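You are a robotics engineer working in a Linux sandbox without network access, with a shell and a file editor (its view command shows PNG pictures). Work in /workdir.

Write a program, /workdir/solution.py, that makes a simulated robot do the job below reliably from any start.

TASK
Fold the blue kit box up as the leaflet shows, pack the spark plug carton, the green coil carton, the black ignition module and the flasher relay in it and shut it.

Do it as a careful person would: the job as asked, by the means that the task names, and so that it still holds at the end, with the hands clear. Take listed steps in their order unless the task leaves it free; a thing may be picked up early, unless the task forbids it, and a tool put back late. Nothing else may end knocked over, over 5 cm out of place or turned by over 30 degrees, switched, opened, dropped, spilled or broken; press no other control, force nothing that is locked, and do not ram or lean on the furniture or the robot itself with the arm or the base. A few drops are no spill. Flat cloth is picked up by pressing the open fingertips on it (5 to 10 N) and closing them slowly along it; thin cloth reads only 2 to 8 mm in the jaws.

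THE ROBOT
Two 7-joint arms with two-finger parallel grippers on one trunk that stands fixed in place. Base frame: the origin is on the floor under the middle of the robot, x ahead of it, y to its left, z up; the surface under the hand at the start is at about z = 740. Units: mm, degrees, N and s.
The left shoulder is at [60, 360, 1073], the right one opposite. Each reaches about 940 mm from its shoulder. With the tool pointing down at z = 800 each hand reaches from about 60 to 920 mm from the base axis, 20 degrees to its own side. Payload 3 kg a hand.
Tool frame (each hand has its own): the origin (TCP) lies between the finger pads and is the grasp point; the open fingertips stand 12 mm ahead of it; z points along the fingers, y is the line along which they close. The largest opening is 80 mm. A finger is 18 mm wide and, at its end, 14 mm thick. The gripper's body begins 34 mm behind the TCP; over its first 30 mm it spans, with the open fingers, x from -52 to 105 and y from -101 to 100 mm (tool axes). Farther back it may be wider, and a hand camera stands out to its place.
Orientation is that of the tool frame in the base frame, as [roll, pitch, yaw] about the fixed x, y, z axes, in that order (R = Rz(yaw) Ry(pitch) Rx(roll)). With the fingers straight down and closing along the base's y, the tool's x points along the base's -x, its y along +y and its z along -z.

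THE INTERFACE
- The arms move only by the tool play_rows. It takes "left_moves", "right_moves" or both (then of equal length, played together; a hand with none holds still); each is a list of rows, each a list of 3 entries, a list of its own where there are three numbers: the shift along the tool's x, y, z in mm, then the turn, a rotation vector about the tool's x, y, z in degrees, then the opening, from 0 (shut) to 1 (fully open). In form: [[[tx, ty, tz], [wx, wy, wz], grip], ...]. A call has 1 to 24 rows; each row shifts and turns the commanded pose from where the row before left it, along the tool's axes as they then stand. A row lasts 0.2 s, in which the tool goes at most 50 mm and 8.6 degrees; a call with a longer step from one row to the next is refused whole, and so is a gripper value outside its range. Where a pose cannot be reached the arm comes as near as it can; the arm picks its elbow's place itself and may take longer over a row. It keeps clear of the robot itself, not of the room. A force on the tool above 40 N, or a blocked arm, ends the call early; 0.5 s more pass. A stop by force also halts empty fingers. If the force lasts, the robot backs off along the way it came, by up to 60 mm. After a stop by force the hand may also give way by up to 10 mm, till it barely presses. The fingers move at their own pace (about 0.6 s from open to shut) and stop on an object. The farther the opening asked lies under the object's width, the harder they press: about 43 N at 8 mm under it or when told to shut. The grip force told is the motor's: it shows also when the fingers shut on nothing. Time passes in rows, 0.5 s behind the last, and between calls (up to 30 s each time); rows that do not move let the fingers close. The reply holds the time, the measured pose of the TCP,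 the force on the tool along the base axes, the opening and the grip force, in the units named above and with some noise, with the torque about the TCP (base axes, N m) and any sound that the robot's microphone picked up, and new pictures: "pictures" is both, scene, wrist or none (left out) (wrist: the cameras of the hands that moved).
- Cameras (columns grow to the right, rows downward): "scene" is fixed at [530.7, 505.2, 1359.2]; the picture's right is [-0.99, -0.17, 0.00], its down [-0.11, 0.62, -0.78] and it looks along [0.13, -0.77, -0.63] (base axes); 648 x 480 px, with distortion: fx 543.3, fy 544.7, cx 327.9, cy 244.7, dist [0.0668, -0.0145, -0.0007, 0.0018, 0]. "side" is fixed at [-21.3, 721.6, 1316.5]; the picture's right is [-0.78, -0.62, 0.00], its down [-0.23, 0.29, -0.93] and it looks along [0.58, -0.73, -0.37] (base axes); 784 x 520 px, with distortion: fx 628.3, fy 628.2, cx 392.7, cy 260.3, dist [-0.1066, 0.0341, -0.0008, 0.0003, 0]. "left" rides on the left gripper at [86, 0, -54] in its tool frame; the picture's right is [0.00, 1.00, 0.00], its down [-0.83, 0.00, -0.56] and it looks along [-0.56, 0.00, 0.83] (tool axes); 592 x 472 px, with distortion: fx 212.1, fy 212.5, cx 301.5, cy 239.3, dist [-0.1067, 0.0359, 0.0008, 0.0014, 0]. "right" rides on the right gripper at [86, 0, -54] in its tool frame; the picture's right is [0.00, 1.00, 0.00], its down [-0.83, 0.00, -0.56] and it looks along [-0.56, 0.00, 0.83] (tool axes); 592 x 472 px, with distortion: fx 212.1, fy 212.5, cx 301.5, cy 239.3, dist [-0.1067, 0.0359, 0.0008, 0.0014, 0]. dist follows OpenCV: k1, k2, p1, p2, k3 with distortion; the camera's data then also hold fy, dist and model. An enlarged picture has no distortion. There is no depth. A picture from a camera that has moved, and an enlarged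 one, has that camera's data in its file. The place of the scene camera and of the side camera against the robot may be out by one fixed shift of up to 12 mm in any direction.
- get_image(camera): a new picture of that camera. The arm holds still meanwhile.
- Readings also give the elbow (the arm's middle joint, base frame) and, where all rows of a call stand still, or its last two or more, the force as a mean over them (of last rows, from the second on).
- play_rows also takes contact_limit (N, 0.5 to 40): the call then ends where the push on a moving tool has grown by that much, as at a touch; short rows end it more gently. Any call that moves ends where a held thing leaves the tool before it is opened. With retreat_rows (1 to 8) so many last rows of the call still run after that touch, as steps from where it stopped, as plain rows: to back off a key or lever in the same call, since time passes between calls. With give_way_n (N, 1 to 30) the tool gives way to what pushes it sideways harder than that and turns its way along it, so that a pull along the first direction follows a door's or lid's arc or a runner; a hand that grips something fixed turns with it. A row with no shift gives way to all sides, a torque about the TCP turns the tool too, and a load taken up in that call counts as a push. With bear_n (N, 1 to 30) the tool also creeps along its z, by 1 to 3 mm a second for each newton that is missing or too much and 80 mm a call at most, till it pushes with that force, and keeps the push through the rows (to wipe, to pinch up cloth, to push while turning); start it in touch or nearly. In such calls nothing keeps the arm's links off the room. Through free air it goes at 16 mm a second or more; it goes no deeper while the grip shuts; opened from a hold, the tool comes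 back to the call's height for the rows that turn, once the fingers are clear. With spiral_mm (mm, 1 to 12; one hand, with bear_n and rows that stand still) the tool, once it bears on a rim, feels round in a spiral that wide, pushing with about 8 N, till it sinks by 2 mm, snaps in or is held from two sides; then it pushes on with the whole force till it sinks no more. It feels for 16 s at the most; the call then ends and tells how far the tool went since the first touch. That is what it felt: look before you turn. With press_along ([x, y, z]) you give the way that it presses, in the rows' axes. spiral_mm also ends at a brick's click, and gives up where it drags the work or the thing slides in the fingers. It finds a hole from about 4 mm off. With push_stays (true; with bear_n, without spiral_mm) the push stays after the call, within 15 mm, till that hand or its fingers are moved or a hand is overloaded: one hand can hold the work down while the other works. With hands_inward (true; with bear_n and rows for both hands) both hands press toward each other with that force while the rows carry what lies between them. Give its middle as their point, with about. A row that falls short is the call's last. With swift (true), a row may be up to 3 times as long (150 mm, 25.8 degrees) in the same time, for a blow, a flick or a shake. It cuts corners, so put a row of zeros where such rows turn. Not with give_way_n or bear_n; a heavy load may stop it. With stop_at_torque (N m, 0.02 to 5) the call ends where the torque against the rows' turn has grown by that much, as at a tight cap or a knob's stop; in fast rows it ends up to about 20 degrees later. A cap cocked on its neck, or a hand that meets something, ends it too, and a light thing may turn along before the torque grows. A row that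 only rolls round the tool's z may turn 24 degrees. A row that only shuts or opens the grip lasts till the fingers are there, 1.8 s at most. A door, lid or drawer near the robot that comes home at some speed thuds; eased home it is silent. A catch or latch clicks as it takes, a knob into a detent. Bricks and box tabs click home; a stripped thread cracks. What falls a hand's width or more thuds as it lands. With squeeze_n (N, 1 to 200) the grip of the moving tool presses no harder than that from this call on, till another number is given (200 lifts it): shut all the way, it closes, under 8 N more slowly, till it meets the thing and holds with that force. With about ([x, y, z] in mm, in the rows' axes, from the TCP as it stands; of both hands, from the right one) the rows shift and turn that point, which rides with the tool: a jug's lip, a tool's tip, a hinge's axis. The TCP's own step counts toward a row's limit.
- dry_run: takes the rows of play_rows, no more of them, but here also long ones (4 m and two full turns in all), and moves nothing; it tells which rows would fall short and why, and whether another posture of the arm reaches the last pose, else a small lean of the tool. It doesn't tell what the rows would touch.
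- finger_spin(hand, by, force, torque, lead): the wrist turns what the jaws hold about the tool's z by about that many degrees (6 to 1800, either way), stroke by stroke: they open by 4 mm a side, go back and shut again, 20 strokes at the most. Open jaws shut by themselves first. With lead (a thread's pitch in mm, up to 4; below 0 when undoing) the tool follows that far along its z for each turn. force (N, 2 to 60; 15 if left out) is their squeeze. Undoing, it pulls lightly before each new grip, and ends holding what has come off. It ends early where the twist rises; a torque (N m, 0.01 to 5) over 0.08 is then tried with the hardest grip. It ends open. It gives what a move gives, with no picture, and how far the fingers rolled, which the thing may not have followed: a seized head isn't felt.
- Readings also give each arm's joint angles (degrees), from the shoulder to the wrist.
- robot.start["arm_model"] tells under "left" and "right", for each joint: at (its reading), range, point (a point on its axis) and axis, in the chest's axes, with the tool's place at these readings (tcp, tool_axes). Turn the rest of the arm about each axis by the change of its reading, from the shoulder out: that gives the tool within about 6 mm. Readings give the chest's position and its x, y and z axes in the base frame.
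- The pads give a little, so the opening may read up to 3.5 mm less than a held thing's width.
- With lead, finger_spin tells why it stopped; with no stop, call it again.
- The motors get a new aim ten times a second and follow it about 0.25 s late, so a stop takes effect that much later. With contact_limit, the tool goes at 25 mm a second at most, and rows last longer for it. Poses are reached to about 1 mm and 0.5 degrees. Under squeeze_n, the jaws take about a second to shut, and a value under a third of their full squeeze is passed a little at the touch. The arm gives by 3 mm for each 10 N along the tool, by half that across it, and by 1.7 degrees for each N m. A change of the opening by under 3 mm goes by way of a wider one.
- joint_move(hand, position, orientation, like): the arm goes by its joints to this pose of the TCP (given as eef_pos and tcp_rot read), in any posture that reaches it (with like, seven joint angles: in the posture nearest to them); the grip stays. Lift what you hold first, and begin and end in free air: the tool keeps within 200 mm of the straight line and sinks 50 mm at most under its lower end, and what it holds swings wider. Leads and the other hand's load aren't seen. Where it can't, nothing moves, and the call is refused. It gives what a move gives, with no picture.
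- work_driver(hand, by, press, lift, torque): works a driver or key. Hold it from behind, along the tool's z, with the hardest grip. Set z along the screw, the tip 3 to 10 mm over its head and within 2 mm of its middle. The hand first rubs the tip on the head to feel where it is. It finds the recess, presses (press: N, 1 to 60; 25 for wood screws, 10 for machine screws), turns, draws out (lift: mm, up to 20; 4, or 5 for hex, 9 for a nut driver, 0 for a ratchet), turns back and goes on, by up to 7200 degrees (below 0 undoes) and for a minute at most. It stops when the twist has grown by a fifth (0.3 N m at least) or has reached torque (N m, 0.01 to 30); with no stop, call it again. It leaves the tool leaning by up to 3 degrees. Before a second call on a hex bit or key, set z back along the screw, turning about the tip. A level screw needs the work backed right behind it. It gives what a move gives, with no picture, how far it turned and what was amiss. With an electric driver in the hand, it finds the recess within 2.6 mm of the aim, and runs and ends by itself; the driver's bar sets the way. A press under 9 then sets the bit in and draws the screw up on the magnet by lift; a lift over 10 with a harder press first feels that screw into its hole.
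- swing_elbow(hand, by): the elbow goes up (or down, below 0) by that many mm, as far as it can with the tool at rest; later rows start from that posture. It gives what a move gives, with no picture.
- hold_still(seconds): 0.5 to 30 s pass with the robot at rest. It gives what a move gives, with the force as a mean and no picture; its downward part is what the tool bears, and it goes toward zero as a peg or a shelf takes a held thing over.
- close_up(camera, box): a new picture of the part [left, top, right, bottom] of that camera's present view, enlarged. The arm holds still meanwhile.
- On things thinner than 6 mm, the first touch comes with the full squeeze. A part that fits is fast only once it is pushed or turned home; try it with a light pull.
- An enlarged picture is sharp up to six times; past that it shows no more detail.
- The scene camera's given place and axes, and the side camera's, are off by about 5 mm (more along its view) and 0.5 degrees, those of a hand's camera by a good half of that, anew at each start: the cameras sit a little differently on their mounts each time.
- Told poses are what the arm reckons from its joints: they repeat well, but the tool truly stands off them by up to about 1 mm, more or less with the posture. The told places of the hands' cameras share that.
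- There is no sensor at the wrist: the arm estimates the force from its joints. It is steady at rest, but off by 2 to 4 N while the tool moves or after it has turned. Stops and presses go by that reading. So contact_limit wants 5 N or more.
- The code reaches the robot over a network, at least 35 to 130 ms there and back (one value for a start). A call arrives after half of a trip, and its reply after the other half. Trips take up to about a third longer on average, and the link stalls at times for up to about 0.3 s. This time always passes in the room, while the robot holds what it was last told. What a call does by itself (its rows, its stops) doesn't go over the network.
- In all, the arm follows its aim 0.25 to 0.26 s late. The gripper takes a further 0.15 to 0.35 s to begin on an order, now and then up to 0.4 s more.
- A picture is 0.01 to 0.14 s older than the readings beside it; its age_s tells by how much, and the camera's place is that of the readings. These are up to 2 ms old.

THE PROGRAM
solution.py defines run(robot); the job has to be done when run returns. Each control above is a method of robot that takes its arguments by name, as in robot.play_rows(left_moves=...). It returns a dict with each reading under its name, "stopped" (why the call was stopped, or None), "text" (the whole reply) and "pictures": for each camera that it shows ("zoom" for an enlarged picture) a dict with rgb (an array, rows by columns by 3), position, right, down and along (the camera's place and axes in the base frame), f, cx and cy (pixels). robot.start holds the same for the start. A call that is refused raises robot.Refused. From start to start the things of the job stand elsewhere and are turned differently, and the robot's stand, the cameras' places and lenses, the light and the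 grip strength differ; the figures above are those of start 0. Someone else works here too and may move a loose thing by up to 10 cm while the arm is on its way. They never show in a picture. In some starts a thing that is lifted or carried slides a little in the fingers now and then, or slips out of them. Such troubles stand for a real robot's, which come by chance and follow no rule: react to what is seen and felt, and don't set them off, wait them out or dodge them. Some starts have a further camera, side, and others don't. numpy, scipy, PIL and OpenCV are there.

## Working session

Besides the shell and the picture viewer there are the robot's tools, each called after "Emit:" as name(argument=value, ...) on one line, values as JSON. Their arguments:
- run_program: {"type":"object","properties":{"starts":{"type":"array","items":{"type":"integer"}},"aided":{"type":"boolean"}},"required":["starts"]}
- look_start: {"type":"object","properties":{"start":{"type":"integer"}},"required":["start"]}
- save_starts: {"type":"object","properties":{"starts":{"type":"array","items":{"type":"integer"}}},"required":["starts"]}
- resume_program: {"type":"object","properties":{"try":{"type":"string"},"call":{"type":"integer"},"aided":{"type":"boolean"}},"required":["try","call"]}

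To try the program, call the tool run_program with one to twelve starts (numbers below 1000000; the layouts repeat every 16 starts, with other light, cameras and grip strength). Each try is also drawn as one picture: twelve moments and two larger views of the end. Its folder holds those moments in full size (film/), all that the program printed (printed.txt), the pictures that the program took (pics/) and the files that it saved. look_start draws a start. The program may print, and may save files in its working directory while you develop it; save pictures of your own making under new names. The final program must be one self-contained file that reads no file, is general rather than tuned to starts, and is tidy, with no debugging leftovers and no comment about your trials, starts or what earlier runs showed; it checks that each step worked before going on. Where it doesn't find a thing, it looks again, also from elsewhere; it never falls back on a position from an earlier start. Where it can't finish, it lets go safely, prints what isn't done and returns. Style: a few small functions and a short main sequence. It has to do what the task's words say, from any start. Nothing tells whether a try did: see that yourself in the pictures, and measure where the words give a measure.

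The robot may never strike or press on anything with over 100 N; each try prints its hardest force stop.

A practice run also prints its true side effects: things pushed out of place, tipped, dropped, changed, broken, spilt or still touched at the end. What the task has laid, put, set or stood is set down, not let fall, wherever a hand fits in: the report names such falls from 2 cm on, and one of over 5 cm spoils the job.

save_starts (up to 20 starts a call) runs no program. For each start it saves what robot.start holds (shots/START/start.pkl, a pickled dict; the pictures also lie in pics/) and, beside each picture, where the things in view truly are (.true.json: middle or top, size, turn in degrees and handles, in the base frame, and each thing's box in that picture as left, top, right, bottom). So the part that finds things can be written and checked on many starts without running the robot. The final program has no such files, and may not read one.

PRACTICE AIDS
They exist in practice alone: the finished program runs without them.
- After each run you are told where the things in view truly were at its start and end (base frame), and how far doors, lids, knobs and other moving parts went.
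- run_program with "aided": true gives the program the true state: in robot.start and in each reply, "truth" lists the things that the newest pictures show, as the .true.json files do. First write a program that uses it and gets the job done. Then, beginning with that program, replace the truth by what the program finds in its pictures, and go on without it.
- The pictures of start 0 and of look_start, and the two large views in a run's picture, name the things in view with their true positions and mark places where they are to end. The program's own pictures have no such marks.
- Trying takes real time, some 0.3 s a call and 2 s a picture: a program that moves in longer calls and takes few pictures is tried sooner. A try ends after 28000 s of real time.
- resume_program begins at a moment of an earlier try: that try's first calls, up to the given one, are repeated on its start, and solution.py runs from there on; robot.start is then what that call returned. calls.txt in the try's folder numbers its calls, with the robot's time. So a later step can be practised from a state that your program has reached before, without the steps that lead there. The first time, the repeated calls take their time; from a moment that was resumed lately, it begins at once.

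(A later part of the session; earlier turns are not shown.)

Emit:
run_program(starts=[0,1,2,3,4,5,6,7,8,9,10,11], aided=true)

```text
start 0: the program ran to its end; ended at 2 s after 7 calls; force stops 0; side effects: none; picture: runs/050_start0/film.png
truly, at the start (base frame, mm): blue kit box middle [702.0, -192.0, 741.0], turned 160.0 degrees; spark plug carton middle [597.0, -518.0, 753.0], turned 42.0 degrees; blue kit box inside top [702.0, -193.0, 742.0], turned 160.0 degrees; green coil carton middle [797.0, -541.0, 762.0], turned -87.0 degrees; black ignition module middle [570.0, 108.0, 751.0], turned 87.0 degrees; flasher relay middle [805.0, 75.0, 760.0], turned -27.0 degrees; blue kit box right lid wing middle [536.0, -346.0, 741.0], turned to 0.0 degrees (shut 90.0, open 0.0); blue kit box lid flap middle [602.0, -465.0, 741.0], turned to -0.0 degrees (shut 90.0, open 0.0); blue kit box lid middle [634.0, -378.0, 741.0], turned to -0.0 degrees (shut 90.0, open 0.0); blue kit box right back ear middle [563.0, -248.0, 741.0], turned to 0.0 degrees (shut 90.0, open 0.0); blue kit box back wall middle [667.0, -287.0, 741.0], turned to -0.0 degrees (shut 90.0, open 0.0); blue kit box left lid wing middle [729.0, -416.0, 741.0], turned to 0.0 degrees (shut 90.0, open 0.0); blue kit box right front ear middle [632.0, -58.0, 741.0], turned to -0.0 degrees (shut 90.0, open 0.0); blue kit box right side middle [597.0, -154.0, 741.0], turned to -0.0 degrees (shut 90.0, open 0.0); blue kit box inner wall middle [756.0, -45.0, 741.0], turned to -0.0 degrees (shut 90.0, open 0.0); blue kit box wall top middle [746.0, -71.0, 741.0], turned to -0.0 degrees (shut 90.0, open 0.0)
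truly, at the end (base frame, mm): blue kit box middle [702.0, -192.0, 741.0], turned 160.0 degrees; spark plug carton middle [597.0, -518.0, 753.0], turned 42.0 degrees; blue kit box inside top [702.0, -193.0, 742.0], turned 160.0 degrees; green coil carton middle [797.0, -541.0, 762.0], turned -87.0 degrees; black ignition module middle [570.0, 108.0, 751.0], turned 87.0 degrees; flasher relay middle [805.0, 75.0, 760.0], turned -27.0 degrees; blue kit box lid flap middle [602.0, -465.0, 741.0], turned to -0.0 degrees (shut 90.0, open 0.0); blue kit box lid middle [634.0, -378.0, 741.0], turned to -0.0 degrees (shut 90.0, open 0.0); blue kit box right lid wing middle [536.0, -346.0, 741.0], turned to 0.0 degrees (shut 90.0, open 0.0); blue kit box right front ear middle [632.0, -58.0, 741.0], turned to -0.0 degrees (shut 90.0, open 0.0); blue kit box left lid wing middle [729.0, -416.0, 741.0], turned to 0.0 degrees (shut 90.0, open 0.0); blue kit box back wall middle [667.0, -287.0, 741.0], turned to -0.0 degrees (shut 90.0, open 0.0); blue kit box right back ear middle [563.0, -248.0, 741.0], turned to 0.0 degrees (shut 90.0, open 0.0); blue kit box inner wall middle [756.0, -45.0, 741.0], turned to -0.0 degrees (shut 90.0, open 0.0); blue kit box wall top middle [746.0, -71.0, 741.0], turned to -0.0 degrees (shut 90.0, open 0.0); blue kit box right side middle [597.0, -154.0, 741.0], turned to -0.0 degrees (shut 90.0, open 0.0)
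truly, parts that move: blue kit box right lid wing turns from 90 (shut) to 0 (open) degrees: 0 at the start, 0 to 0 on the way, 0 at the end; blue kit box lid flap turns from 90 (shut) to 0 (open) degrees: -0 at the start, -0 to -0 on the way, -0 at the end; blue kit box lid turns from 90 (shut) to 0 (open) degrees: -0 at the start, -0 to -0 on the way, -0 at the end; blue kit box right back ear turns from 90 (shut) to 0 (open) degrees: 0 at the start, 0 to 0 on the way, 0 at the end; blue kit box back wall turns from 90 (shut) to 0 (open) degrees: -0 at the start, -0 to -0 on the way, -0 at the end; blue kit box left lid wing turns from 90 (shut) to 0 (open) degrees: 0 at the start, 0 to 0 on the way, 0 at the end; blue kit box right front ear turns from 90 (shut) to 0 (open) degrees: -0 at the start, -0 to -0 on the way, -0 at the end; blue kit box right side turns from 90 (shut) to 0 (open) degrees: -0 at the start, -0 to -0 on the way, -0 at the end

start 1: the program ran to its end; ended at 2 s after 7 calls; force stops 0; side effects: none; picture: runs/050_start1/film.png
truly, at the start (base frame, mm): blue kit box middle [649.0, -156.0, 741.0], turned -179.0 degrees; spark plug carton middle [729.0, -533.0, 752.0], turned 65.0 degrees; blue kit box inside top [649.0, -157.0, 742.0], turned -179.0 degrees; green coil carton middle [733.0, -635.0, 762.0], turned -160.0 degrees; black ignition module middle [587.0, 85.0, 751.0], turned 155.0 degrees; flasher relay middle [665.0, 97.0, 760.0], turned -6.0 degrees; blue kit box inner wall middle [646.0, 1.0, 741.0], turned to -0.0 degrees (shut 90.0, open 0.0); blue kit box wall top middle [646.0, -27.0, 741.0], turned to -0.0 degrees (shut 90.0, open 0.0); blue kit box front wall middle [647.0, -55.0,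 741.0], turned to -0.0 degrees (shut 90.0, open 0.0); blue kit box left front ear middle [759.0, -53.0, 741.0], turned to -0.0 degrees (shut 90.0, open 0.0); blue kit box right front ear middle [535.0, -56.0, 741.0], turned to -0.0 degrees (shut 90.0, open 0.0); blue kit box right lid wing middle [549.0, -359.0, 741.0], turned to 0.0 degrees (shut 90.0, open 0.0); blue kit box left side middle [761.0, -154.0, 741.0], turned to -0.0 degrees (shut 90.0, open 0.0); blue kit box right side middle [536.0, -158.0, 741.0], turned to -0.0 degrees (shut 90.0, open 0.0); blue kit box lid flap middle [653.0, -446.0, 741.0], turned to 0.0 degrees (shut 90.0, open 0.0); blue kit box right back ear middle [539.0, -258.0, 741.0], turned to 0.0 degrees (shut 90.0, open 0.0)
truly, at the end (base frame, mm): blue kit box middle [649.0, -156.0, 741.0], turned -179.0 degrees; spark plug carton middle [729.0, -533.0, 752.0], turned 65.0 degrees; blue kit box inside top [649.0, -157.0, 742.0], turned -179.0 degrees; green coil carton middle [733.0, -635.0, 762.0], turned -160.0 degrees; black ignition module middle [587.0, 85.0, 751.0], turned 155.0 degrees; flasher relay middle [665.0, 97.0, 760.0], turned -6.0 degrees; blue kit box inner wall middle [646.0, 1.0, 741.0], turned to -0.0 degrees (shut 90.0, open 0.0); blue kit box lid flap middle [653.0, -446.0, 741.0], turned to 0.0 degrees (shut 90.0, open 0.0); blue kit box right lid wing middle [549.0, -359.0, 741.0], turned to 0.0 degrees (shut 90.0, open 0.0); blue kit box wall top middle [646.0, -27.0, 741.0], turned to -0.0 degrees (shut 90.0, open 0.0); blue kit box lid middle [652.0, -354.0, 741.0], turned to 0.0 degrees (shut 90.0, open 0.0); blue kit box front wall middle [647.0, -55.0, 741.0], turned to -0.0 degrees (shut 90.0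, open 0.0); blue kit box right front ear middle [535.0, -56.0, 741.0], turned to -0.0 degrees (shut 90.0, open 0.0); blue kit box left lid wing middle [755.0, -355.0, 741.0], turned to 0.0 degrees (shut 90.0, open 0.0); blue kit box back wall middle [650.0, -257.0, 741.0], turned to -0.0 degrees (shut 90.0, open 0.0); blue kit box right back ear middle [539.0, -258.0, 741.0], turned to 0.0 degrees (shut 90.0, open 0.0)
truly, parts that move: blue kit box inner wall turns from 90 (shut) to 0 (open) degrees: -0 at the start, -0 to -0 on the way, -0 at the end; blue kit box wall top turns from 90 (shut) to 0 (open) degrees: -0 at the start, -0 to -0 on the way, -0 at the end; blue kit box front wall turns from 90 (shut) to 0 (open) degrees: -0 at the start, -0 to -0 on the way, -0 at the end; blue kit box left front ear turns from 90 (shut) to 0 (open) degrees: -0 at the start, -0 to -0 on the way, -0 at the end; blue kit box right front ear turns from 90 (shut) to 0 (open) degrees: -0 at the start, -0 to -0 on the way, -0 at the end; blue kit box right lid wing turns from 90 (shut) to 0 (open) degrees: 0 at the start, 0 to 0 on the way, 0 at the end; blue kit box left side turns from 90 (shut) to 0 (open) degrees: -0 at the start, -0 to -0 on the way, -0 at the end; blue kit box right side turns from 90 (shut) to 0 (open) degrees: -0 at the start, -0 to -0 on the way, -0 at the end

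start 2: the program ran to its end; ended at 2 s after 7 calls; force stops 0; side effects: none; picture: runs/050_start2/film.png
truly, at the start (base frame, mm): blue kit box middle [708.0, -23.0, 741.0], turned -178.0 degrees; spark plug carton middle [529.0, -237.0, 752.0], turned -108.0 degrees; blue kit box inside top [708.0, -24.0, 742.0], turned -178.0 degrees; green coil carton middle [763.0, -467.0, 762.0], turned -178.0 degrees; black ignition module middle [833.0, 170.0, 751.0], turned 53.0 degrees; flasher relay middle [539.0, -114.0, 760.0], turned 10.0 degrees; blue kit box inner wall middle [703.0, 134.0, 741.0], turned to -0.0 degrees (shut 90.0, open 0.0); blue kit box right front ear middle [593.0, 75.0, 741.0], turned to -0.0 degrees (shut 90.0, open 0.0); blue kit box right lid wing middle [612.0, -227.0, 741.0], turned to 0.0 degrees (shut 90.0, open 0.0); blue kit box wall top middle [704.0, 106.0, 741.0], turned to -0.0 degrees (shut 90.0, open 0.0); blue kit box lid flap middle [717.0, -313.0, 741.0], turned to 0.0 degrees (shut 90.0, open 0.0); blue kit box front wall middle [705.0, 78.0, 741.0], turned to -0.0 degrees (shut 90.0, open 0.0); blue kit box lid middle [714.0, -220.0, 741.0], turned to 0.0 degrees (shut 90.0, open 0.0); blue kit box right side middle [596.0, -26.0, 741.0], turned to -0.0 degrees (shut 90.0, open 0.0); blue kit box right back ear middle [599.0, -126.0, 741.0], turned to 0.0 degrees (shut 90.0, open 0.0); blue kit box left front ear middle [816.0, 82.0, 741.0], turned to -0.0 degrees (shut 90.0, open 0.0)
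truly, at the end (base frame, mm): blue kit box middle [708.0, -23.0, 741.0], turned -178.0 degrees; spark plug carton middle [529.0, -237.0, 752.0], turned -108.0 degrees; blue kit box inside top [708.0, -24.0, 742.0], turned -178.0 degrees; green coil carton middle [763.0, -467.0, 762.0], turned -178.0 degrees; black ignition module middle [833.0, 170.0, 751.0], turned 53.0 degrees; flasher relay middle [539.0, -114.0, 760.0], turned 10.0 degrees; blue kit box right front ear middle [593.0, 75.0, 741.0], turned to -0.0 degrees (shut 90.0, open 0.0); blue kit box right side middle [596.0, -26.0, 741.0], turned to -0.0 degrees (shut 90.0, open 0.0); blue kit box front wall middle [705.0, 78.0, 741.0], turned to -0.0 degrees (shut 90.0, open 0.0); blue kit box wall top middle [704.0, 106.0, 741.0], turned to -0.0 degrees (shut 90.0, open 0.0); blue kit box inner wall middle [703.0, 134.0, 741.0], turned to -0.0 degrees (shut 90.0, open 0.0); blue kit box lid flap middle [717.0, -313.0, 741.0], turned to 0.0 degrees (shut 90.0, open 0.0); blue kit box right back ear middle [599.0, -126.0, 741.0], turned to 0.0 degrees (shut 90.0, open 0.0); blue kit box right lid wing middle [612.0, -227.0, 741.0], turned to 0.0 degrees (shut 90.0, open 0.0); blue kit box back wall middle [711.0, -123.0, 741.0], turned to -0.0 degrees (shut 90.0, open 0.0); blue kit box left front ear middle [816.0, 82.0, 741.0], turned to -0.0 degrees (shut 90.0, open 0.0)
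truly, parts that move: blue kit box inner wall turns from 90 (shut) to 0 (open) degrees: -0 at the start, -0 to -0 on the way, -0 at the end; blue kit box right front ear turns from 90 (shut) to 0 (open) degrees: -0 at the start, -0 to -0 on the way, -0 at the end; blue kit box right lid wing turns from 90 (shut) to 0 (open) degrees: 0 at the start, 0 to 0 on the way, 0 at the end; blue kit box wall top turns from 90 (shut) to 0 (open) degrees: -0 at the start, -0 to -0 on the way, -0 at the end; blue kit box lid flap turns from 90 (shut) to 0 (open) degrees: 0 at the start, 0 to 0 on the way, 0 at the end; blue kit box front wall turns from 90 (shut) to 0 (open) degrees: -0 at the start, -0 to -0 on the way, -0 at the end; blue kit box lid turns from 90 (shut) to 0 (open) degrees: 0 at the start, 0 to 0 on the way, 0 at the end; blue kit box right side turns from 90 (shut) to 0 (open) degrees: -0 at the start, -0 to -0 on the way, -0 at the end

start 3: the program ran to its end; ended at 2 s after 7 calls; force stops 0; side effects: none; picture: runs/050_start3/film.png
truly, at the start (base frame, mm): blue kit box middle [689.0, -125.0, 741.0], turned 161.0 degrees; spark plug carton middle [728.0, -516.0, 752.0], turned -90.0 degrees; blue kit box inside top [688.0, -126.0, 742.0], turned 161.0 degrees; green coil carton middle [733.0, -618.0, 762.0], turned 147.0 degrees; black ignition module middle [548.0, 129.0, 751.0], turned 132.0 degrees; flasher relay middle [689.0, 127.0, 760.0], turned -75.0 degrees; blue kit box right lid wing middle [525.0, -281.0, 741.0], turned to 0.0 degrees (shut 90.0, open 0.0); blue kit box right front ear middle [617.0, 8.0, 741.0], turned to -0.0 degrees (shut 90.0, open 0.0); blue kit box lid flap middle [592.0, -399.0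, 741.0], turned to 0.0 degrees (shut 90.0, open 0.0); blue kit box lid middle [623.0, -312.0, 741.0], turned to 0.0 degrees (shut 90.0, open 0.0); blue kit box right back ear middle [550.0, -182.0, 741.0], turned to 0.0 degrees (shut 90.0, open 0.0); blue kit box inner wall middle [741.0, 23.0, 741.0], turned to -0.0 degrees (shut 90.0, open 0.0); blue kit box wall top middle [732.0, -4.0, 741.0], turned to -0.0 degrees (shut 90.0, open 0.0); blue kit box front wall middle [722.0, -30.0, 741.0], turned to -0.0 degrees (shut 90.0, open 0.0); blue kit box right side middle [583.0, -88.0, 741.0], turned to -0.0 degrees (shut 90.0, open 0.0); blue kit box back wall middle [655.0, -220.0, 741.0], turned to -0.0 degrees (shut 90.0, open 0.0)
truly, at the end (base frame, mm): blue kit box middle [689.0, -125.0, 741.0], turned 161.0 degrees; spark plug carton middle [728.0, -516.0, 752.0], turned -90.0 degrees; blue kit box inside top [688.0, -126.0, 742.0], turned 161.0 degrees; green coil carton middle [733.0, -618.0, 762.0], turned 147.0 degrees; black ignition module middle [548.0, 129.0, 751.0], turned 132.0 degrees; flasher relay middle [689.0, 127.0, 760.0], turned -75.0 degrees; blue kit box lid flap middle [592.0, -399.0, 741.0], turned to 0.0 degrees (shut 90.0, open 0.0); blue kit box right front ear middle [617.0, 8.0, 741.0], turned to -0.0 degrees (shut 90.0, open 0.0); blue kit box lid middle [623.0, -312.0, 741.0], turned to 0.0 degrees (shut 90.0, open 0.0); blue kit box right side middle [583.0, -88.0, 741.0], turned to -0.0 degrees (shut 90.0, open 0.0); blue kit box left lid wing middle [718.0, -349.0, 741.0], turned to 0.0 degrees (shut 90.0, open 0.0); blue kit box wall top middle [732.0, -4.0, 741.0], turned to -0.0 degrees (shut 90.0, open 0.0); blue kit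 box front wall middle [722.0, -30.0, 741.0], turned to -0.0 degrees (shut 90.0, open 0.0); blue kit box inner wall middle [741.0, 23.0, 741.0], turned to -0.0 degrees (shut 90.0, open 0.0); blue kit box right lid wing middle [525.0, -281.0, 741.0], turned to 0.0 degrees (shut 90.0, open 0.0); blue kit box back wall middle [655.0, -220.0, 741.0], turned to -0.0 degrees (shut 90.0, open 0.0)
truly, parts that move: blue kit box right lid wing turns from 90 (shut) to 0 (open) degrees: 0 at the start, 0 to 0 on the way, 0 at the end; blue kit box right front ear turns from 90 (shut) to 0 (open) degrees: -0 at the start, -0 to -0 on the way, -0 at the end; blue kit box lid flap turns from 90 (shut) to 0 (open) degrees: 0 at the start, 0 to 0 on the way, 0 at the end; blue kit box lid turns from 90 (shut) to 0 (open) degrees: 0 at the start, 0 to 0 on the way, 0 at the end; blue kit box right back ear turns from 90 (shut) to 0 (open) degrees: 0 at the start, 0 to 0 on the way, 0 at the end; blue kit box inner wall turns from 90 (shut) to 0 (open) degrees: -0 at the start, -0 to -0 on the way, -0 at the end; blue kit box wall top turns from 90 (shut) to 0 (open) degrees: -0 at the start, -0 to -0 on the way, -0 at the end; blue kit box front wall turns from 90 (shut) to 0 (open) degrees: -0 at the start, -0 to -0 on the way, -0 at the end

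start 4: the program ran to its end; ended at 2 s after 7 calls; force stops 0; side effects: none; picture: runs/050_start4/film.png
truly, at the start (base frame, mm): blue kit box middle [691.0, -102.0, 741.0], turned 164.0 degrees; spark plug carton middle [805.0, -496.0, 752.0], turned -141.0 degrees; blue kit box inside top [691.0, -103.0, 742.0], turned 164.0 degrees; green coil carton middle [646.0, -485.0, 762.0], turned 96.0 degrees; black ignition module middle [762.0, 197.0, 751.0], turned 96.0 degrees; flasher relay middle [600.0, 161.0, 760.0], turned -24.0 degrees; blue kit box inner wall middle [735.0, 49.0, 741.0], turned to -0.0 degrees (shut 90.0, open 0.0); blue kit box right front ear middle [612.0, 26.0, 741.0], turned to -0.0 degrees (shut 90.0, open 0.0); blue kit box wall top middle [727.0, 22.0, 741.0], turned to -0.0 degrees (shut 90.0, open 0.0); blue kit box right lid wing middle [537.0, -267.0, 741.0], turned to 0.0 degrees (shut 90.0, open 0.0); blue kit box front wall middle [719.0, -5.0, 741.0], turned to -0.0 degrees (shut 90.0, open 0.0); blue kit box lid middle [637.0, -292.0, 741.0], turned to 0.0 degrees (shut 90.0, open 0.0); blue kit box lid flap middle [611.0, -381.0, 741.0], turned to 0.0 degrees (shut 90.0, open 0.0); blue kit box right back ear middle [556.0, -167.0, 741.0], turned to 0.0 degrees (shut 90.0, open 0.0); blue kit box back wall middle [664.0, -199.0, 741.0], turned to -0.0 degrees (shut 90.0, open 0.0); blue kit box right side middle [584.0, -71.0, 741.0], turned to -0.0 degrees (shut 90.0, open 0.0)
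truly, at the end (base frame, mm): blue kit box middle [691.0, -102.0, 741.0], turned 164.0 degrees; spark plug carton middle [805.0, -496.0, 752.0], turned -141.0 degrees; blue kit box inside top [691.0, -103.0, 742.0], turned 164.0 degrees; green coil carton middle [646.0, -485.0, 762.0], turned 96.0 degrees; black ignition module middle [762.0, 197.0, 751.0], turned 96.0 degrees; flasher relay middle [600.0, 161.0, 760.0], turned -24.0 degrees; blue kit box right front ear middle [612.0, 26.0, 741.0], turned to -0.0 degrees (shut 90.0, open 0.0); blue kit box lid flap middle [611.0, -381.0, 741.0], turned to 0.0 degrees (shut 90.0, open 0.0); blue kit box right side middle [584.0, -71.0, 741.0], turned to -0.0 degrees (shut 90.0, open 0.0); blue kit box front wall middle [719.0, -5.0, 741.0], turned to -0.0 degrees (shut 90.0, open 0.0); blue kit box wall top middle [727.0, 22.0, 741.0], turned to -0.0 degrees (shut 90.0, open 0.0); blue kit box lid middle [637.0, -292.0, 741.0], turned to 0.0 degrees (shut 90.0, open 0.0); blue kit box inner wall middle [735.0, 49.0, 741.0], turned to -0.0 degrees (shut 90.0, open 0.0); blue kit box right lid wing middle [537.0, -267.0, 741.0], turned to 0.0 degrees (shut 90.0, open 0.0); blue kit box left lid wing middle [735.0, -324.0, 741.0], turned to 0.0 degrees (shut 90.0, open 0.0); blue kit box right back ear middle [556.0, -167.0, 741.0], turned to 0.0 degrees (shut 90.0, open 0.0)
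truly, parts that move: blue kit box inner wall turns from 90 (shut) to 0 (open) degrees: -0 at the start, -0 to -0 on the way, -0 at the end; blue kit box right front ear turns from 90 (shut) to 0 (open) degrees: -0 at the start, -0 to -0 on the way, -0 at the end; blue kit box wall top turns from 90 (shut) to 0 (open) degrees: -0 at the start, -0 to -0 on the way, -0 at the end; blue kit box right lid wing turns from 90 (shut) to 0 (open) degrees: 0 at the start, 0 to 0 on the way, 0 at the end; blue kit box front wall turns from 90 (shut) to 0 (open) degrees: -0 at the start, -0 to -0 on the way, -0 at the end; blue kit box lid turns from 90 (shut) to 0 (open) degrees: 0 at the start, 0 to 0 on the way, 0 at the end; blue kit box lid flap turns from 90 (shut) to 0 (open) degrees: 0 at the start, 0 to 0 on the way, 0 at the end; blue kit box right back ear turns from 90 (shut) to 0 (open) degrees: 0 at the start, 0 to 0 on the way, 0 at the end

start 5: the program ran to its end; ended at 2 s after 7 calls; force stops 0; side effects: none; picture: runs/050_start5/film.png
truly, at the start (base frame, mm): blue kit box middle [658.0, -137.0, 741.0], turned 171.0 degrees; spark plug carton middle [604.0, -473.0, 753.0], turned -158.0 degrees; blue kit box inside top [658.0, -138.0, 742.0], turned 171.0 degrees; green coil carton middle [771.0, -486.0, 762.0], turned -46.0 degrees; black ignition module middle [628.0, 179.0, 751.0], turned 121.0 degrees; flasher relay middle [573.0, 81.0, 760.0], turned -32.0 degrees; blue kit box right lid wing middle [525.0, -320.0, 741.0], turned to 0.0 degrees (shut 90.0, open 0.0); blue kit box lid flap middle [613.0, -424.0, 741.0], turned to -0.0 degrees (shut 90.0, open 0.0); blue kit box lid middle [627.0, -332.0, 741.0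], turned to -0.0 degrees (shut 90.0, open 0.0); blue kit box right front ear middle [563.0, -19.0, 741.0], turned to -0.0 degrees (shut 90.0, open 0.0); blue kit box right back ear middle [532.0, -218.0, 741.0], turned to 0.0 degrees (shut 90.0, open 0.0); blue kit box back wall middle [642.0, -236.0, 741.0], turned to -0.0 degrees (shut 90.0, open 0.0); blue kit box left lid wing middle [728.0, -352.0, 741.0], turned to 0.0 degrees (shut 90.0, open 0.0); blue kit box right side middle [547.0, -119.0, 741.0], turned to -0.0 degrees (shut 90.0, open 0.0); blue kit box inner wall middle [682.0, 18.0, 741.0], turned to -0.0 degrees (shut 90.0, open 0.0); blue kit box wall top middle [678.0, -9.0, 741.0], turned to -0.0 degrees (shut 90.0, open 0.0)
truly, at the end (base frame, mm): blue kit box middle [658.0, -137.0, 741.0], turned 171.0 degrees; spark plug carton middle [604.0, -473.0, 753.0], turned -158.0 degrees; blue kit box inside top [658.0, -138.0, 742.0], turned 171.0 degrees; green coil carton middle [771.0, -486.0, 762.0], turned -46.0 degrees; black ignition module middle [628.0, 179.0, 751.0], turned 121.0 degrees; flasher relay middle [573.0, 81.0, 760.0], turned -32.0 degrees; blue kit box lid flap middle [613.0, -424.0, 741.0], turned to -0.0 degrees (shut 90.0, open 0.0); blue kit box right front ear middle [563.0, -19.0, 741.0], turned to -0.0 degrees (shut 90.0, open 0.0); blue kit box inner wall middle [682.0, 18.0, 741.0], turned to -0.0 degrees (shut 90.0, open 0.0); blue kit box lid middle [627.0, -332.0, 741.0], turned to -0.0 degrees (shut 90.0, open 0.0); blue kit box wall top middle [678.0, -9.0, 741.0], turned to -0.0 degrees (shut 90.0, open 0.0); blue kit box front wall middle [673.0, -37.0, 741.0], turned to -0.0 degrees (shut 90.0, open 0.0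); blue kit box right lid wing middle [525.0, -320.0, 741.0], turned to 0.0 degrees (shut 90.0, open 0.0); blue kit box left lid wing middle [728.0, -352.0, 741.0], turned to 0.0 degrees (shut 90.0, open 0.0); blue kit box right side middle [547.0, -119.0, 741.0], turned to -0.0 degrees (shut 90.0, open 0.0); blue kit box back wall middle [642.0, -236.0, 741.0], turned to -0.0 degrees (shut 90.0, open 0.0)
truly, parts that move: blue kit box right lid wing turns from 90 (shut) to 0 (open) degrees: 0 at the start, 0 to 0 on the way, 0 at the end; blue kit box lid flap turns from 90 (shut) to 0 (open) degrees: -0 at the start, -0 to -0 on the way, -0 at the end; blue kit box lid turns from 90 (shut) to 0 (open) degrees: -0 at the start, -0 to -0 on the way, -0 at the end; blue kit box right front ear turns from 90 (shut) to 0 (open) degrees: -0 at the start, -0 to -0 on the way, -0 at the end; blue kit box right back ear turns from 90 (shut) to 0 (open) degrees: 0 at the start, 0 to 0 on the way, 0 at the end; blue kit box back wall turns from 90 (shut) to 0 (open) degrees: -0 at the start, -0 to -0 on the way, -0 at the end; blue kit box left lid wing turns from 90 (shut) to 0 (open) degrees: 0 at the start, 0 to 0 on the way, 0 at the end; blue kit box right side turns from 90 (shut) to 0 (open) degrees: -0 at the start, -0 to -0 on the way, -0 at the end

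start 6: the program ran to its end; ended at 2 s after 7 calls; force stops 0; side effects: none; picture: runs/050_start6/film.png
truly, at the start (base frame, mm): blue kit box middle [661.0, -204.0, 741.0], turned 157.0 degrees; spark plug carton middle [594.0, -546.0, 753.0], turned -117.0 degrees; blue kit box inside top [660.0, -205.0, 742.0], turned 157.0 degrees; green coil carton middle [710.0, -534.0, 762.0], turned -67.0 degrees; black ignition module middle [608.0, 148.0, 751.0], turned -167.0 degrees; flasher relay middle [760.0, -6.0, 760.0], turned -57.0 degrees; blue kit box lid flap middle [545.0, -471.0, 741.0], turned to -0.0 degrees (shut 90.0, open 0.0); blue kit box right lid wing middle [487.0, -348.0, 741.0], turned to 0.0 degrees (shut 90.0, open 0.0); blue kit box lid middle [582.0, -385.0, 741.0], turned to -0.0 degrees (shut 90.0, open 0.0); blue kit box right back ear middle [519.0, -251.0, 741.0], turned to 0.0 degrees (shut 90.0, open 0.0); blue kit box left lid wing middle [675.0, -430.0, 741.0], turned to 0.0 degrees (shut 90.0, open 0.0); blue kit box back wall middle [621.0, -296.0, 741.0], turned to 0.0 degrees (shut 90.0, open 0.0); blue kit box right front ear middle [599.0, -67.0, 741.0], turned to -0.0 degrees (shut 90.0, open 0.0); blue kit box right side middle [558.0, -160.0, 741.0], turned to -0.0 degrees (shut 90.0, open 0.0); blue kit box left back ear middle [724.0, -340.0, 741.0], turned to 0.0 degrees (shut 90.0, open 0.0)
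truly, at the end (base frame, mm): blue kit box middle [661.0, -204.0, 741.0], turned 157.0 degrees; spark plug carton middle [594.0, -546.0, 753.0], turned -117.0 degrees; blue kit box inside top [660.0, -205.0, 742.0], turned 157.0 degrees; green coil carton middle [710.0, -534.0, 762.0], turned -67.0 degrees; black ignition module middle [608.0, 148.0, 751.0], turned -167.0 degrees; flasher relay middle [760.0, -6.0, 760.0], turned -57.0 degrees; blue kit box lid middle [582.0, -385.0, 741.0], turned to -0.0 degrees (shut 90.0, open 0.0); blue kit box lid flap middle [545.0, -471.0, 741.0], turned to -0.0 degrees (shut 90.0, open 0.0); blue kit box left lid wing middle [675.0, -430.0, 741.0], turned to 0.0 degrees (shut 90.0, open 0.0); blue kit box right front ear middle [599.0, -67.0, 741.0], turned to -0.0 degrees (shut 90.0, open 0.0); blue kit box back wall middle [621.0, -296.0, 741.0], turned to 0.0 degrees (shut 90.0, open 0.0); blue kit box right lid wing middle [487.0, -348.0, 741.0], turned to 0.0 degrees (shut 90.0, open 0.0); blue kit box left back ear middle [724.0, -340.0, 741.0], turned to 0.0 degrees (shut 90.0, open 0.0); blue kit box inner wall middle [723.0, -60.0, 741.0], turned to -0.0 degrees (shut 90.0, open 0.0); blue kit box wall top middle [712.0, -86.0, 741.0], turned to -0.0 degrees (shut 90.0, open 0.0); blue kit box front wall middle [701.0, -112.0, 741.0], turned to -0.0 degrees (shut 90.0, open 0.0)
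truly, parts that move: blue kit box lid flap turns from 90 (shut) to 0 (open) degrees: -0 at the start, -0 to -0 on the way, -0 at the end; blue kit box right lid wing turns from 90 (shut) to 0 (open) degrees: 0 at the start, 0 to 0 on the way, 0 at the end; blue kit box lid turns from 90 (shut) to 0 (open) degrees: -0 at the start, -0 to -0 on the way, -0 at the end; blue kit box right back ear turns from 90 (shut) to 0 (open) degrees: 0 at the start, 0 to 0 on the way, 0 at the end; blue kit box left lid wing turns from 90 (shut) to 0 (open) degrees: 0 at the start, 0 to 0 on the way, 0 at the end; blue kit box back wall turns from 90 (shut) to 0 (open) degrees: 0 at the start, 0 to 0 on the way, 0 at the end; blue kit box right front ear turns from 90 (shut) to 0 (open) degrees: -0 at the start, -0 to -0 on the way, -0 at the end; blue kit box right side turns from 90 (shut) to 0 (open) degrees: -0 at the start, -0 to -0 on the way, -0 at the end

start 7: the program ran to its end; ended at 3 s after 7 calls; force stops 0; side effects: none; picture: runs/050_start7/film.png
truly, at the start (base frame, mm): blue kit box middle [664.0, -145.0, 741.0], turned 165.0 degrees; spark plug carton middle [729.0, -547.0, 752.0], turned 150.0 degrees; blue kit box inside top [664.0, -146.0, 742.0], turned 165.0 degrees; green coil carton middle [612.0, -489.0, 762.0], turned -21.0 degrees; black ignition module middle [635.0, 234.0, 751.0], turned -114.0 degrees; flasher relay middle [537.0, 203.0, 760.0], turned -53.0 degrees; blue kit box right front ear middle [582.0, -19.0, 741.0], turned to -0.0 degrees (shut 90.0, open 0.0); blue kit box right side middle [556.0, -117.0, 741.0], turned to -0.0 degrees (shut 90.0, open 0.0); blue kit box right lid wing middle [514.0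, -314.0, 741.0], turned to 0.0 degrees (shut 90.0, open 0.0); blue kit box inner wall middle [704.0, 7.0, 741.0], turned to -0.0 degrees (shut 90.0, open 0.0); blue kit box wall top middle [697.0, -20.0, 741.0], turned to -0.0 degrees (shut 90.0, open 0.0); blue kit box front wall middle [690.0, -48.0, 741.0], turned to -0.0 degrees (shut 90.0, open 0.0); blue kit box lid flap middle [590.0, -426.0, 741.0], turned to 0.0 degrees (shut 90.0, open 0.0); blue kit box lid middle [614.0, -336.0, 741.0], turned to 0.0 degrees (shut 90.0, open 0.0); blue kit box right back ear middle [531.0, -213.0, 741.0], turned to 0.0 degrees (shut 90.0, open 0.0); blue kit box back wall middle [639.0, -242.0, 741.0], turned to -0.0 degrees (shut 90.0, open 0.0)
truly, at the end (base frame, mm): blue kit box middle [664.0, -145.0, 741.0], turned 165.0 degrees; spark plug carton middle [729.0, -547.0, 752.0], turned 150.0 degrees; blue kit box inside top [664.0, -146.0, 742.0], turned 165.0 degrees; green coil carton middle [612.0, -489.0, 762.0], turned -21.0 degrees; black ignition module middle [635.0, 234.0, 751.0], turned -114.0 degrees; flasher relay middle [537.0, 203.0, 760.0], turned -53.0 degrees; blue kit box lid flap middle [590.0, -426.0, 741.0], turned to 0.0 degrees (shut 90.0, open 0.0); blue kit box right front ear middle [582.0, -19.0, 741.0], turned to -0.0 degrees (shut 90.0, open 0.0); blue kit box lid middle [614.0, -336.0, 741.0], turned to 0.0 degrees (shut 90.0, open 0.0); blue kit box inner wall middle [704.0, 7.0, 741.0], turned to -0.0 degrees (shut 90.0, open 0.0); blue kit box wall top middle [697.0, -20.0, 741.0], turned to -0.0 degrees (shut 90.0, open 0.0); blue kit box front wall middle [690.0, -48.0, 741.0], turned to -0.0 degrees (shut 90.0, open 0.0); blue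 kit box left lid wing middle [712.0, -366.0, 741.0], turned to 0.0 degrees (shut 90.0, open 0.0); blue kit box right lid wing middle [514.0, -314.0, 741.0], turned to 0.0 degrees (shut 90.0, open 0.0); blue kit box right side middle [556.0, -117.0, 741.0], turned to -0.0 degrees (shut 90.0, open 0.0); blue kit box back wall middle [639.0, -242.0, 741.0], turned to -0.0 degrees (shut 90.0, open 0.0)
truly, parts that move: blue kit box right front ear turns from 90 (shut) to 0 (open) degrees: -0 at the start, -0 to -0 on the way, -0 at the end; blue kit box right side turns from 90 (shut) to 0 (open) degrees: -0 at the start, -0 to -0 on the way, -0 at the end; blue kit box right lid wing turns from 90 (shut) to 0 (open) degrees: 0 at the start, 0 to 0 on the way, 0 at the end; blue kit box inner wall turns from 90 (shut) to 0 (open) degrees: -0 at the start, -0 to -0 on the way, -0 at the end; blue kit box wall top turns from 90 (shut) to 0 (open) degrees: -0 at the start, -0 to -0 on the way, -0 at the end; blue kit box front wall turns from 90 (shut) to 0 (open) degrees: -0 at the start, -0 to -0 on the way, -0 at the end; blue kit box lid flap turns from 90 (shut) to 0 (open) degrees: 0 at the start, 0 to 0 on the way, 0 at the end; blue kit box lid turns from 90 (shut) to 0 (open) degrees: 0 at the start, 0 to 0 on the way, 0 at the end

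start 8: the program ran to its end; ended at 2 s after 7 calls; force stops 0; side effects: none; picture: runs/050_start8/film.png
truly, at the start (base frame, mm): blue kit box middle [692.0, -93.0, 741.0], turned 177.0 degrees; spark plug carton middle [876.0, -511.0, 752.0], turned -179.0 degrees; blue kit box inside top [692.0, -94.0, 742.0], turned 177.0 degrees; green coil carton middle [658.0, -501.0, 762.0], turned -29.0 degrees; black ignition module middle [590.0, 140.0, 751.0], turned 46.0 degrees; flasher relay middle [751.0, 150.0, 760.0], turned 35.0 degrees; blue kit box right front ear middle [586.0, 14.0, 741.0], turned to -0.0 degrees (shut 90.0, open 0.0); blue kit box right side middle [581.0, -87.0, 741.0], turned to -0.0 degrees (shut 90.0, open 0.0); blue kit box wall top middle [699.0, 36.0, 741.0], turned to -0.0 degrees (shut 90.0, open 0.0); blue kit box inner wall middle [700.0, 64.0, 741.0], turned to -0.0 degrees (shut 90.0, open 0.0); blue kit box front wall middle [697.0, 8.0, 741.0], turned to -0.0 degrees (shut 90.0, open 0.0); blue kit box right lid wing middle [580.0, -289.0, 741.0], turned to 0.0 degrees (shut 90.0, open 0.0); blue kit box right back ear middle [576.0, -187.0, 741.0], turned to 0.0 degrees (shut 90.0, open 0.0); blue kit box lid flap middle [678.0, -383.0, 741.0], turned to 0.0 degrees (shut 90.0, open 0.0); blue kit box lid middle [683.0, -290.0, 741.0], turned to 0.0 degrees (shut 90.0, open 0.0); blue kit box back wall middle [687.0, -193.0, 741.0], turned to -0.0 degrees (shut 90.0, open 0.0)
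truly, at the end (base frame, mm): blue kit box middle [692.0, -93.0, 741.0], turned 177.0 degrees; spark plug carton middle [876.0, -511.0, 752.0], turned -179.0 degrees; blue kit box inside top [692.0, -94.0, 742.0], turned 177.0 degrees; green coil carton middle [658.0, -501.0, 762.0], turned -29.0 degrees; black ignition module middle [590.0, 140.0, 751.0], turned 46.0 degrees; flasher relay middle [751.0, 150.0, 760.0], turned 35.0 degrees; blue kit box right front ear middle [586.0, 14.0, 741.0], turned to -0.0 degrees (shut 90.0, open 0.0); blue kit box lid flap middle [678.0, -383.0, 741.0], turned to 0.0 degrees (shut 90.0, open 0.0); blue kit box wall top middle [699.0, 36.0, 741.0], turned to -0.0 degrees (shut 90.0, open 0.0); blue kit box front wall middle [697.0, 8.0, 741.0], turned to -0.0 degrees (shut 90.0, open 0.0); blue kit box inner wall middle [700.0, 64.0, 741.0], turned to -0.0 degrees (shut 90.0, open 0.0); blue kit box right side middle [581.0, -87.0, 741.0], turned to -0.0 degrees (shut 90.0, open 0.0); blue kit box right lid wing middle [580.0, -289.0, 741.0], turned to 0.0 degrees (shut 90.0, open 0.0); blue kit box lid middle [683.0, -290.0, 741.0], turned to 0.0 degrees (shut 90.0, open 0.0); blue kit box left front ear middle [809.0, 3.0, 741.0], turned to -0.0 degrees (shut 90.0, open 0.0); blue kit box left lid wing middle [785.0, -299.0, 741.0], turned to 0.0 degrees (shut 90.0, open 0.0)
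truly, parts that move: blue kit box right front ear turns from 90 (shut) to 0 (open) degrees: -0 at the start, -0 to -0 on the way, -0 at the end; blue kit box right side turns from 90 (shut) to 0 (open) degrees: -0 at the start, -0 to -0 on the way, -0 at the end; blue kit box wall top turns from 90 (shut) to 0 (open) degrees: -0 at the start, -0 to -0 on the way, -0 at the end; blue kit box inner wall turns from 90 (shut) to 0 (open) degrees: -0 at the start, -0 to -0 on the way, -0 at the end; blue kit box front wall turns from 90 (shut) to 0 (open) degrees: -0 at the start, -0 to -0 on the way, -0 at the end; blue kit box right lid wing turns from 90 (shut) to 0 (open) degrees: 0 at the start, 0 to 0 on the way, 0 at the end; blue kit box right back ear turns from 90 (shut) to 0 (open) degrees: 0 at the start, 0 to 0 on the way, 0 at the end; blue kit box lid flap turns from 90 (shut) to 0 (open) degrees: 0 at the start, 0 to 0 on the way, 0 at the end

start 9: the program ran to its end; ended at 2 s after 7 calls; force stops 0; side effects: none; picture: runs/050_start9/film.png
truly, at the start (base frame, mm): blue kit box middle [667.0, -218.0, 741.0], turned -6.0 degrees; spark plug carton middle [727.0, -511.0, 752.0], turned -112.0 degrees; blue kit box inside top [667.0, -217.0, 742.0], turned -6.0 degrees; green coil carton middle [570.0, -546.0, 762.0], turned -95.0 degrees; black ignition module middle [673.0, 182.0, 751.0], turned -128.0 degrees; flasher relay middle [547.0, 131.0, 760.0], turned -85.0 degrees; blue kit box lid flap middle [695.0, 71.0, 741.0], turned to 0.0 degrees (shut 90.0, open 0.0); blue kit box left lid wing middle [584.0, -8.0, 741.0], turned to 0.0 degrees (shut 90.0, open 0.0); blue kit box lid middle [686.0, -22.0, 741.0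], turned to 0.0 degrees (shut 90.0, open 0.0); blue kit box left front ear middle [546.0, -308.0, 741.0], turned to -0.0 degrees (shut 90.0, open 0.0); blue kit box left back ear middle [566.0, -108.0, 741.0], turned to 0.0 degrees (shut 90.0, open 0.0); blue kit box inner wall middle [652.0, -375.0, 741.0], turned to -0.0 degrees (shut 90.0, open 0.0); blue kit box wall top middle [654.0, -347.0, 741.0], turned to -0.0 degrees (shut 90.0, open 0.0); blue kit box right lid wing middle [789.0, -28.0, 741.0], turned to 0.0 degrees (shut 90.0, open 0.0); blue kit box back wall middle [677.0, -118.0, 741.0], turned to -0.0 degrees (shut 90.0, open 0.0); blue kit box left side middle [555.0, -207.0, 741.0], turned to -0.0 degrees (shut 90.0, open 0.0)
truly, at the end (base frame, mm): blue kit box middle [667.0, -218.0, 741.0], turned -6.0 degrees; spark plug carton middle [727.0, -511.0, 752.0], turned -112.0 degrees; blue kit box inside top [667.0, -217.0, 742.0], turned -6.0 degrees; green coil carton middle [570.0, -546.0, 762.0], turned -95.0 degrees; black ignition module middle [673.0, 182.0, 751.0], turned -128.0 degrees; flasher relay middle [547.0, 131.0, 760.0], turned -85.0 degrees; blue kit box left lid wing middle [584.0, -8.0, 741.0], turned to 0.0 degrees (shut 90.0, open 0.0); blue kit box inner wall middle [652.0, -375.0, 741.0], turned to -0.0 degrees (shut 90.0, open 0.0); blue kit box wall top middle [654.0, -347.0, 741.0], turned to -0.0 degrees (shut 90.0, open 0.0); blue kit box lid flap middle [695.0, 71.0, 741.0], turned to 0.0 degrees (shut 90.0, open 0.0); blue kit box lid middle [686.0, -22.0, 741.0], turned to 0.0 degrees (shut 90.0, open 0.0); blue kit box front wall middle [657.0, -319.0, 741.0], turned to -0.0 degrees (shut 90.0, open 0.0);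 blue kit box left front ear middle [546.0, -308.0, 741.0], turned to -0.0 degrees (shut 90.0, open 0.0); blue kit box left back ear middle [566.0, -108.0, 741.0], turned to 0.0 degrees (shut 90.0, open 0.0); blue kit box back wall middle [677.0, -118.0, 741.0], turned to -0.0 degrees (shut 90.0, open 0.0); blue kit box right front ear middle [768.0, -330.0, 741.0], turned to -0.0 degrees (shut 90.0, open 0.0)
truly, parts that move: blue kit box lid flap turns from 90 (shut) to 0 (open) degrees: 0 at the start, 0 to 0 on the way, 0 at the end; blue kit box left lid wing turns from 90 (shut) to 0 (open) degrees: 0 at the start, 0 to 0 on the way, 0 at the end; blue kit box lid turns from 90 (shut) to 0 (open) degrees: 0 at the start, 0 to 0 on the way, 0 at the end; blue kit box left front ear turns from 90 (shut) to 0 (open) degrees: -0 at the start, -0 to -0 on the way, -0 at the end; blue kit box left back ear turns from 90 (shut) to 0 (open) degrees: 0 at the start, 0 to 0 on the way, 0 at the end; blue kit box inner wall turns from 90 (shut) to 0 (open) degrees: -0 at the start, -0 to -0 on the way, -0 at the end; blue kit box wall top turns from 90 (shut) to 0 (open) degrees: -0 at the start, -0 to -0 on the way, -0 at the end; blue kit box right lid wing turns from 90 (shut) to 0 (open) degrees: 0 at the start, 0 to 0 on the way, 0 at the end

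start 10: the program ran to its end; ended at 4 s after 7 calls; force stops 0; side effects: none; picture: runs/050_start10/film.png
truly, at the start (base frame, mm): blue kit box middle [715.0, -181.0, 741.0], turned -179.0 degrees; spark plug carton middle [637.0, -544.0, 752.0], turned -169.0 degrees; blue kit box inside top [715.0, -182.0, 742.0], turned -179.0 degrees; green coil carton middle [742.0, -517.0, 764.0], turned -105.0 degrees; black ignition module middle [884.0, 132.0, 751.0], turned 145.0 degrees; flasher relay middle [770.0, 39.0, 760.0], turned -83.0 degrees; blue kit box right lid wing middle [616.0, -384.0, 741.0], turned to 0.0 degrees (shut 90.0, open 0.0); blue kit box right back ear middle [605.0, -283.0, 741.0], turned to 0.0 degrees (shut 90.0, open 0.0); blue kit box lid middle [719.0, -379.0, 741.0], turned to -0.0 degrees (shut 90.0, open 0.0); blue kit box right side middle [603.0, -183.0, 741.0], turned to -0.0 degrees (shut 90.0, open 0.0); blue kit box lid flap middle [720.0, -472.0, 741.0], turned to -0.0 degrees (shut 90.0, open 0.0); blue kit box back wall middle [717.0, -282.0, 741.0], turned to -0.0 degrees (shut 90.0, open 0.0); folded blue t-shirt middle [647.0, 451.0, 769.0], turned -89.0 degrees; folded blue t-shirt middle [655.0, 442.0, 749.0], turned -91.0 degrees; blue kit box left lid wing middle [821.0, -380.0, 741.0], turned to 0.0 degrees (shut 90.0, open 0.0); blue kit box right front ear middle [601.0, -82.0, 741.0], turned to -0.0 degrees (shut 90.0, open 0.0)
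truly, at the end (base frame, mm): blue kit box middle [715.0, -181.0, 741.0], turned -179.0 degrees; spark plug carton middle [637.0, -544.0, 752.0], turned -169.0 degrees; blue kit box inside top [715.0, -182.0, 742.0], turned -179.0 degrees; green coil carton middle [742.0, -517.0, 764.0], turned -105.0 degrees; black ignition module middle [884.0, 132.0, 751.0], turned 145.0 degrees; flasher relay middle [770.0, 39.0, 760.0], turned -83.0 degrees; blue kit box right lid wing middle [616.0, -384.0, 741.0], turned to 0.0 degrees (shut 90.0, open 0.0); blue kit box right front ear middle [601.0, -82.0, 741.0], turned to -0.0 degrees (shut 90.0, open 0.0); blue kit box lid middle [719.0, -379.0, 741.0], turned to -0.0 degrees (shut 90.0, open 0.0); blue kit box inner wall middle [712.0, -24.0, 741.0], turned to -0.0 degrees (shut 90.0, open 0.0); blue kit box lid flap middle [720.0, -472.0, 741.0], turned to -0.0 degrees (shut 90.0, open 0.0); blue kit box right back ear middle [605.0, -283.0, 741.0], turned to 0.0 degrees (shut 90.0, open 0.0); blue kit box wall top middle [712.0, -52.0, 741.0], turned to -0.0 degrees (shut 90.0, open 0.0); blue kit box front wall middle [713.0, -80.0, 741.0], turned to -0.0 degrees (shut 90.0, open 0.0); blue kit box back wall middle [717.0, -282.0, 741.0], turned to -0.0 degrees (shut 90.0, open 0.0); blue kit box right side middle [603.0, -183.0, 741.0], turned to -0.0 degrees (shut 90.0, open 0.0)
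truly, parts that move: blue kit box right lid wing turns from 90 (shut) to 0 (open) degrees: 0 at the start, 0 to 0 on the way, 0 at the end; blue kit box right back ear turns from 90 (shut) to 0 (open) degrees: 0 at the start, 0 to 0 on the way, 0 at the end; blue kit box lid turns from 90 (shut) to 0 (open) degrees: -0 at the start, -0 to -0 on the way, -0 at the end; blue kit box right side turns from 90 (shut) to 0 (open) degrees: -0 at the start, -0 to -0 on the way, -0 at the end; blue kit box lid flap turns from 90 (shut) to 0 (open) degrees: -0 at the start, -0 to -0 on the way, -0 at the end; blue kit box back wall turns from 90 (shut) to 0 (open) degrees: -0 at the start, -0 to -0 on the way, -0 at the end; blue kit box left lid wing turns from 90 (shut) to 0 (open) degrees: 0 at the start, 0 to 0 on the way, 0 at the end; blue kit box right front ear turns from 90 (shut) to 0 (open) degrees: -0 at the start, -0 to -0 on the way, -0 at the end

start 11: the program ran to its end; ended at 2 s after 7 calls; force stops 0; side effects: none; picture: runs/050_start11/film.png
truly, at the start (base frame, mm): blue kit box middle [695.0, -29.0, 741.0], turned 164.0 degrees; spark plug carton middle [678.0, -525.0, 752.0], turned -135.0 degrees; blue kit box inside top [695.0, -30.0, 742.0], turned 164.0 degrees; green coil carton middle [787.0, -440.0, 762.0], turned -99.0 degrees; black ignition module middle [547.0, 184.0, 751.0], turned 57.0 degrees; flasher relay middle [634.0, 169.0, 760.0], turned 13.0 degrees; blue kit box right front ear middle [615.0, 99.0, 741.0], turned to -0.0 degrees (shut 90.0, open 0.0); blue kit box right side middle [588.0, 1.0, 741.0], turned to -0.0 degrees (shut 90.0, open 0.0); blue kit box front wall middle [723.0, 68.0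, 741.0], turned to -0.0 degrees (shut 90.0, open 0.0); blue kit box wall top middle [730.0, 95.0, 741.0], turned to -0.0 degrees (shut 90.0, open 0.0); blue kit box inner wall middle [738.0, 122.0, 741.0], turned to -0.0 degrees (shut 90.0, open 0.0); blue kit box lid flap middle [617.0, -309.0, 741.0], turned to 0.0 degrees (shut 90.0, open 0.0); blue kit box right back ear middle [561.0, -95.0, 741.0], turned to 0.0 degrees (shut 90.0, open 0.0); blue kit box lid middle [642.0, -219.0, 741.0], turned to 0.0 degrees (shut 90.0, open 0.0); blue kit box right lid wing middle [542.0, -195.0, 741.0], turned to 0.0 degrees (shut 90.0, open 0.0); blue kit box left front ear middle [830.0, 39.0, 741.0], turned to -0.0 degrees (shut 90.0, open 0.0)
truly, at the end (base frame, mm): blue kit box middle [695.0, -29.0, 741.0], turned 164.0 degrees; spark plug carton middle [678.0, -525.0, 752.0], turned -135.0 degrees; blue kit box inside top [695.0, -30.0, 742.0], turned 164.0 degrees; green coil carton middle [787.0, -440.0, 762.0], turned -99.0 degrees; black ignition module middle [547.0, 184.0, 751.0], turned 57.0 degrees; flasher relay middle [634.0, 169.0, 760.0], turned 13.0 degrees; blue kit box right side middle [588.0, 1.0, 741.0], turned to -0.0 degrees (shut 90.0, open 0.0); blue kit box right front ear middle [615.0, 99.0, 741.0], turned to -0.0 degrees (shut 90.0, open 0.0); blue kit box lid flap middle [617.0, -309.0, 741.0], turned to 0.0 degrees (shut 90.0, open 0.0); blue kit box front wall middle [723.0, 68.0, 741.0], turned to -0.0 degrees (shut 90.0, open 0.0); blue kit box right back ear middle [561.0, -95.0, 741.0], turned to 0.0 degrees (shut 90.0, open 0.0); blue kit box wall top middle [730.0, 95.0, 741.0], turned to -0.0 degrees (shut 90.0, open 0.0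); blue kit box inner wall middle [738.0, 122.0, 741.0], turned to -0.0 degrees (shut 90.0, open 0.0); blue kit box back wall middle [668.0, -126.0, 741.0], turned to -0.0 degrees (shut 90.0, open 0.0); blue kit box lid middle [642.0, -219.0, 741.0], turned to 0.0 degrees (shut 90.0, open 0.0); blue kit box left lid wing middle [740.0, -250.0, 741.0], turned to 0.0 degrees (shut 90.0, open 0.0)
truly, parts that move: blue kit box right front ear turns from 90 (shut) to 0 (open) degrees: -0 at the start, -0 to -0 on the way, -0 at the end; blue kit box right side turns from 90 (shut) to 0 (open) degrees: -0 at the start, -0 to -0 on the way, -0 at the end; blue kit box front wall turns from 90 (shut) to 0 (open) degrees: -0 at the start, -0 to -0 on the way, -0 at the end; blue kit box wall top turns from 90 (shut) to 0 (open) degrees: -0 at the start, -0 to -0 on the way, -0 at the end; blue kit box inner wall turns from 90 (shut) to 0 (open) degrees: -0 at the start, -0 to -0 on the way, -0 at the end; blue kit box lid flap turns from 90 (shut) to 0 (open) degrees: 0 at the start, 0 to 0 on the way, 0 at the end; blue kit box right back ear turns from 90 (shut) to 0 (open) degrees: 0 at the start, 0 to 0 on the way, 0 at the end; blue kit box lid turns from 90 (shut) to 0 (open) degrees: 0 at the start, 0 to 0 on the way, 0 at the end
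```

```bash
cd /workdir; ./lg 600
```

```text
/workdir/runs/050_start9
1.76 times; it has an f, cx and cy of its own (476, 592, 3)
{'stopped': None, 'text': 'right hand would fall short: row 1 (row 1: the arm is stretched; short by 64.0 mm and 0.0 degrees; no clear posture reaches the last pose from here)', 'right hand would fall short': 'row 1 (row 1: the arm is stretched; short by 64.0 mm and 0.0 degrees; no clear posture reaches the last pose from here)', 'pictures': {}}
{'stopped': None, 'text': 'every row is in reach', 'every row is in reach': '', 'pictures': {}}
{'stopped': None, 'text': 'every row is in reach', 'every row is in reach': '', 'pictures': {}}
```

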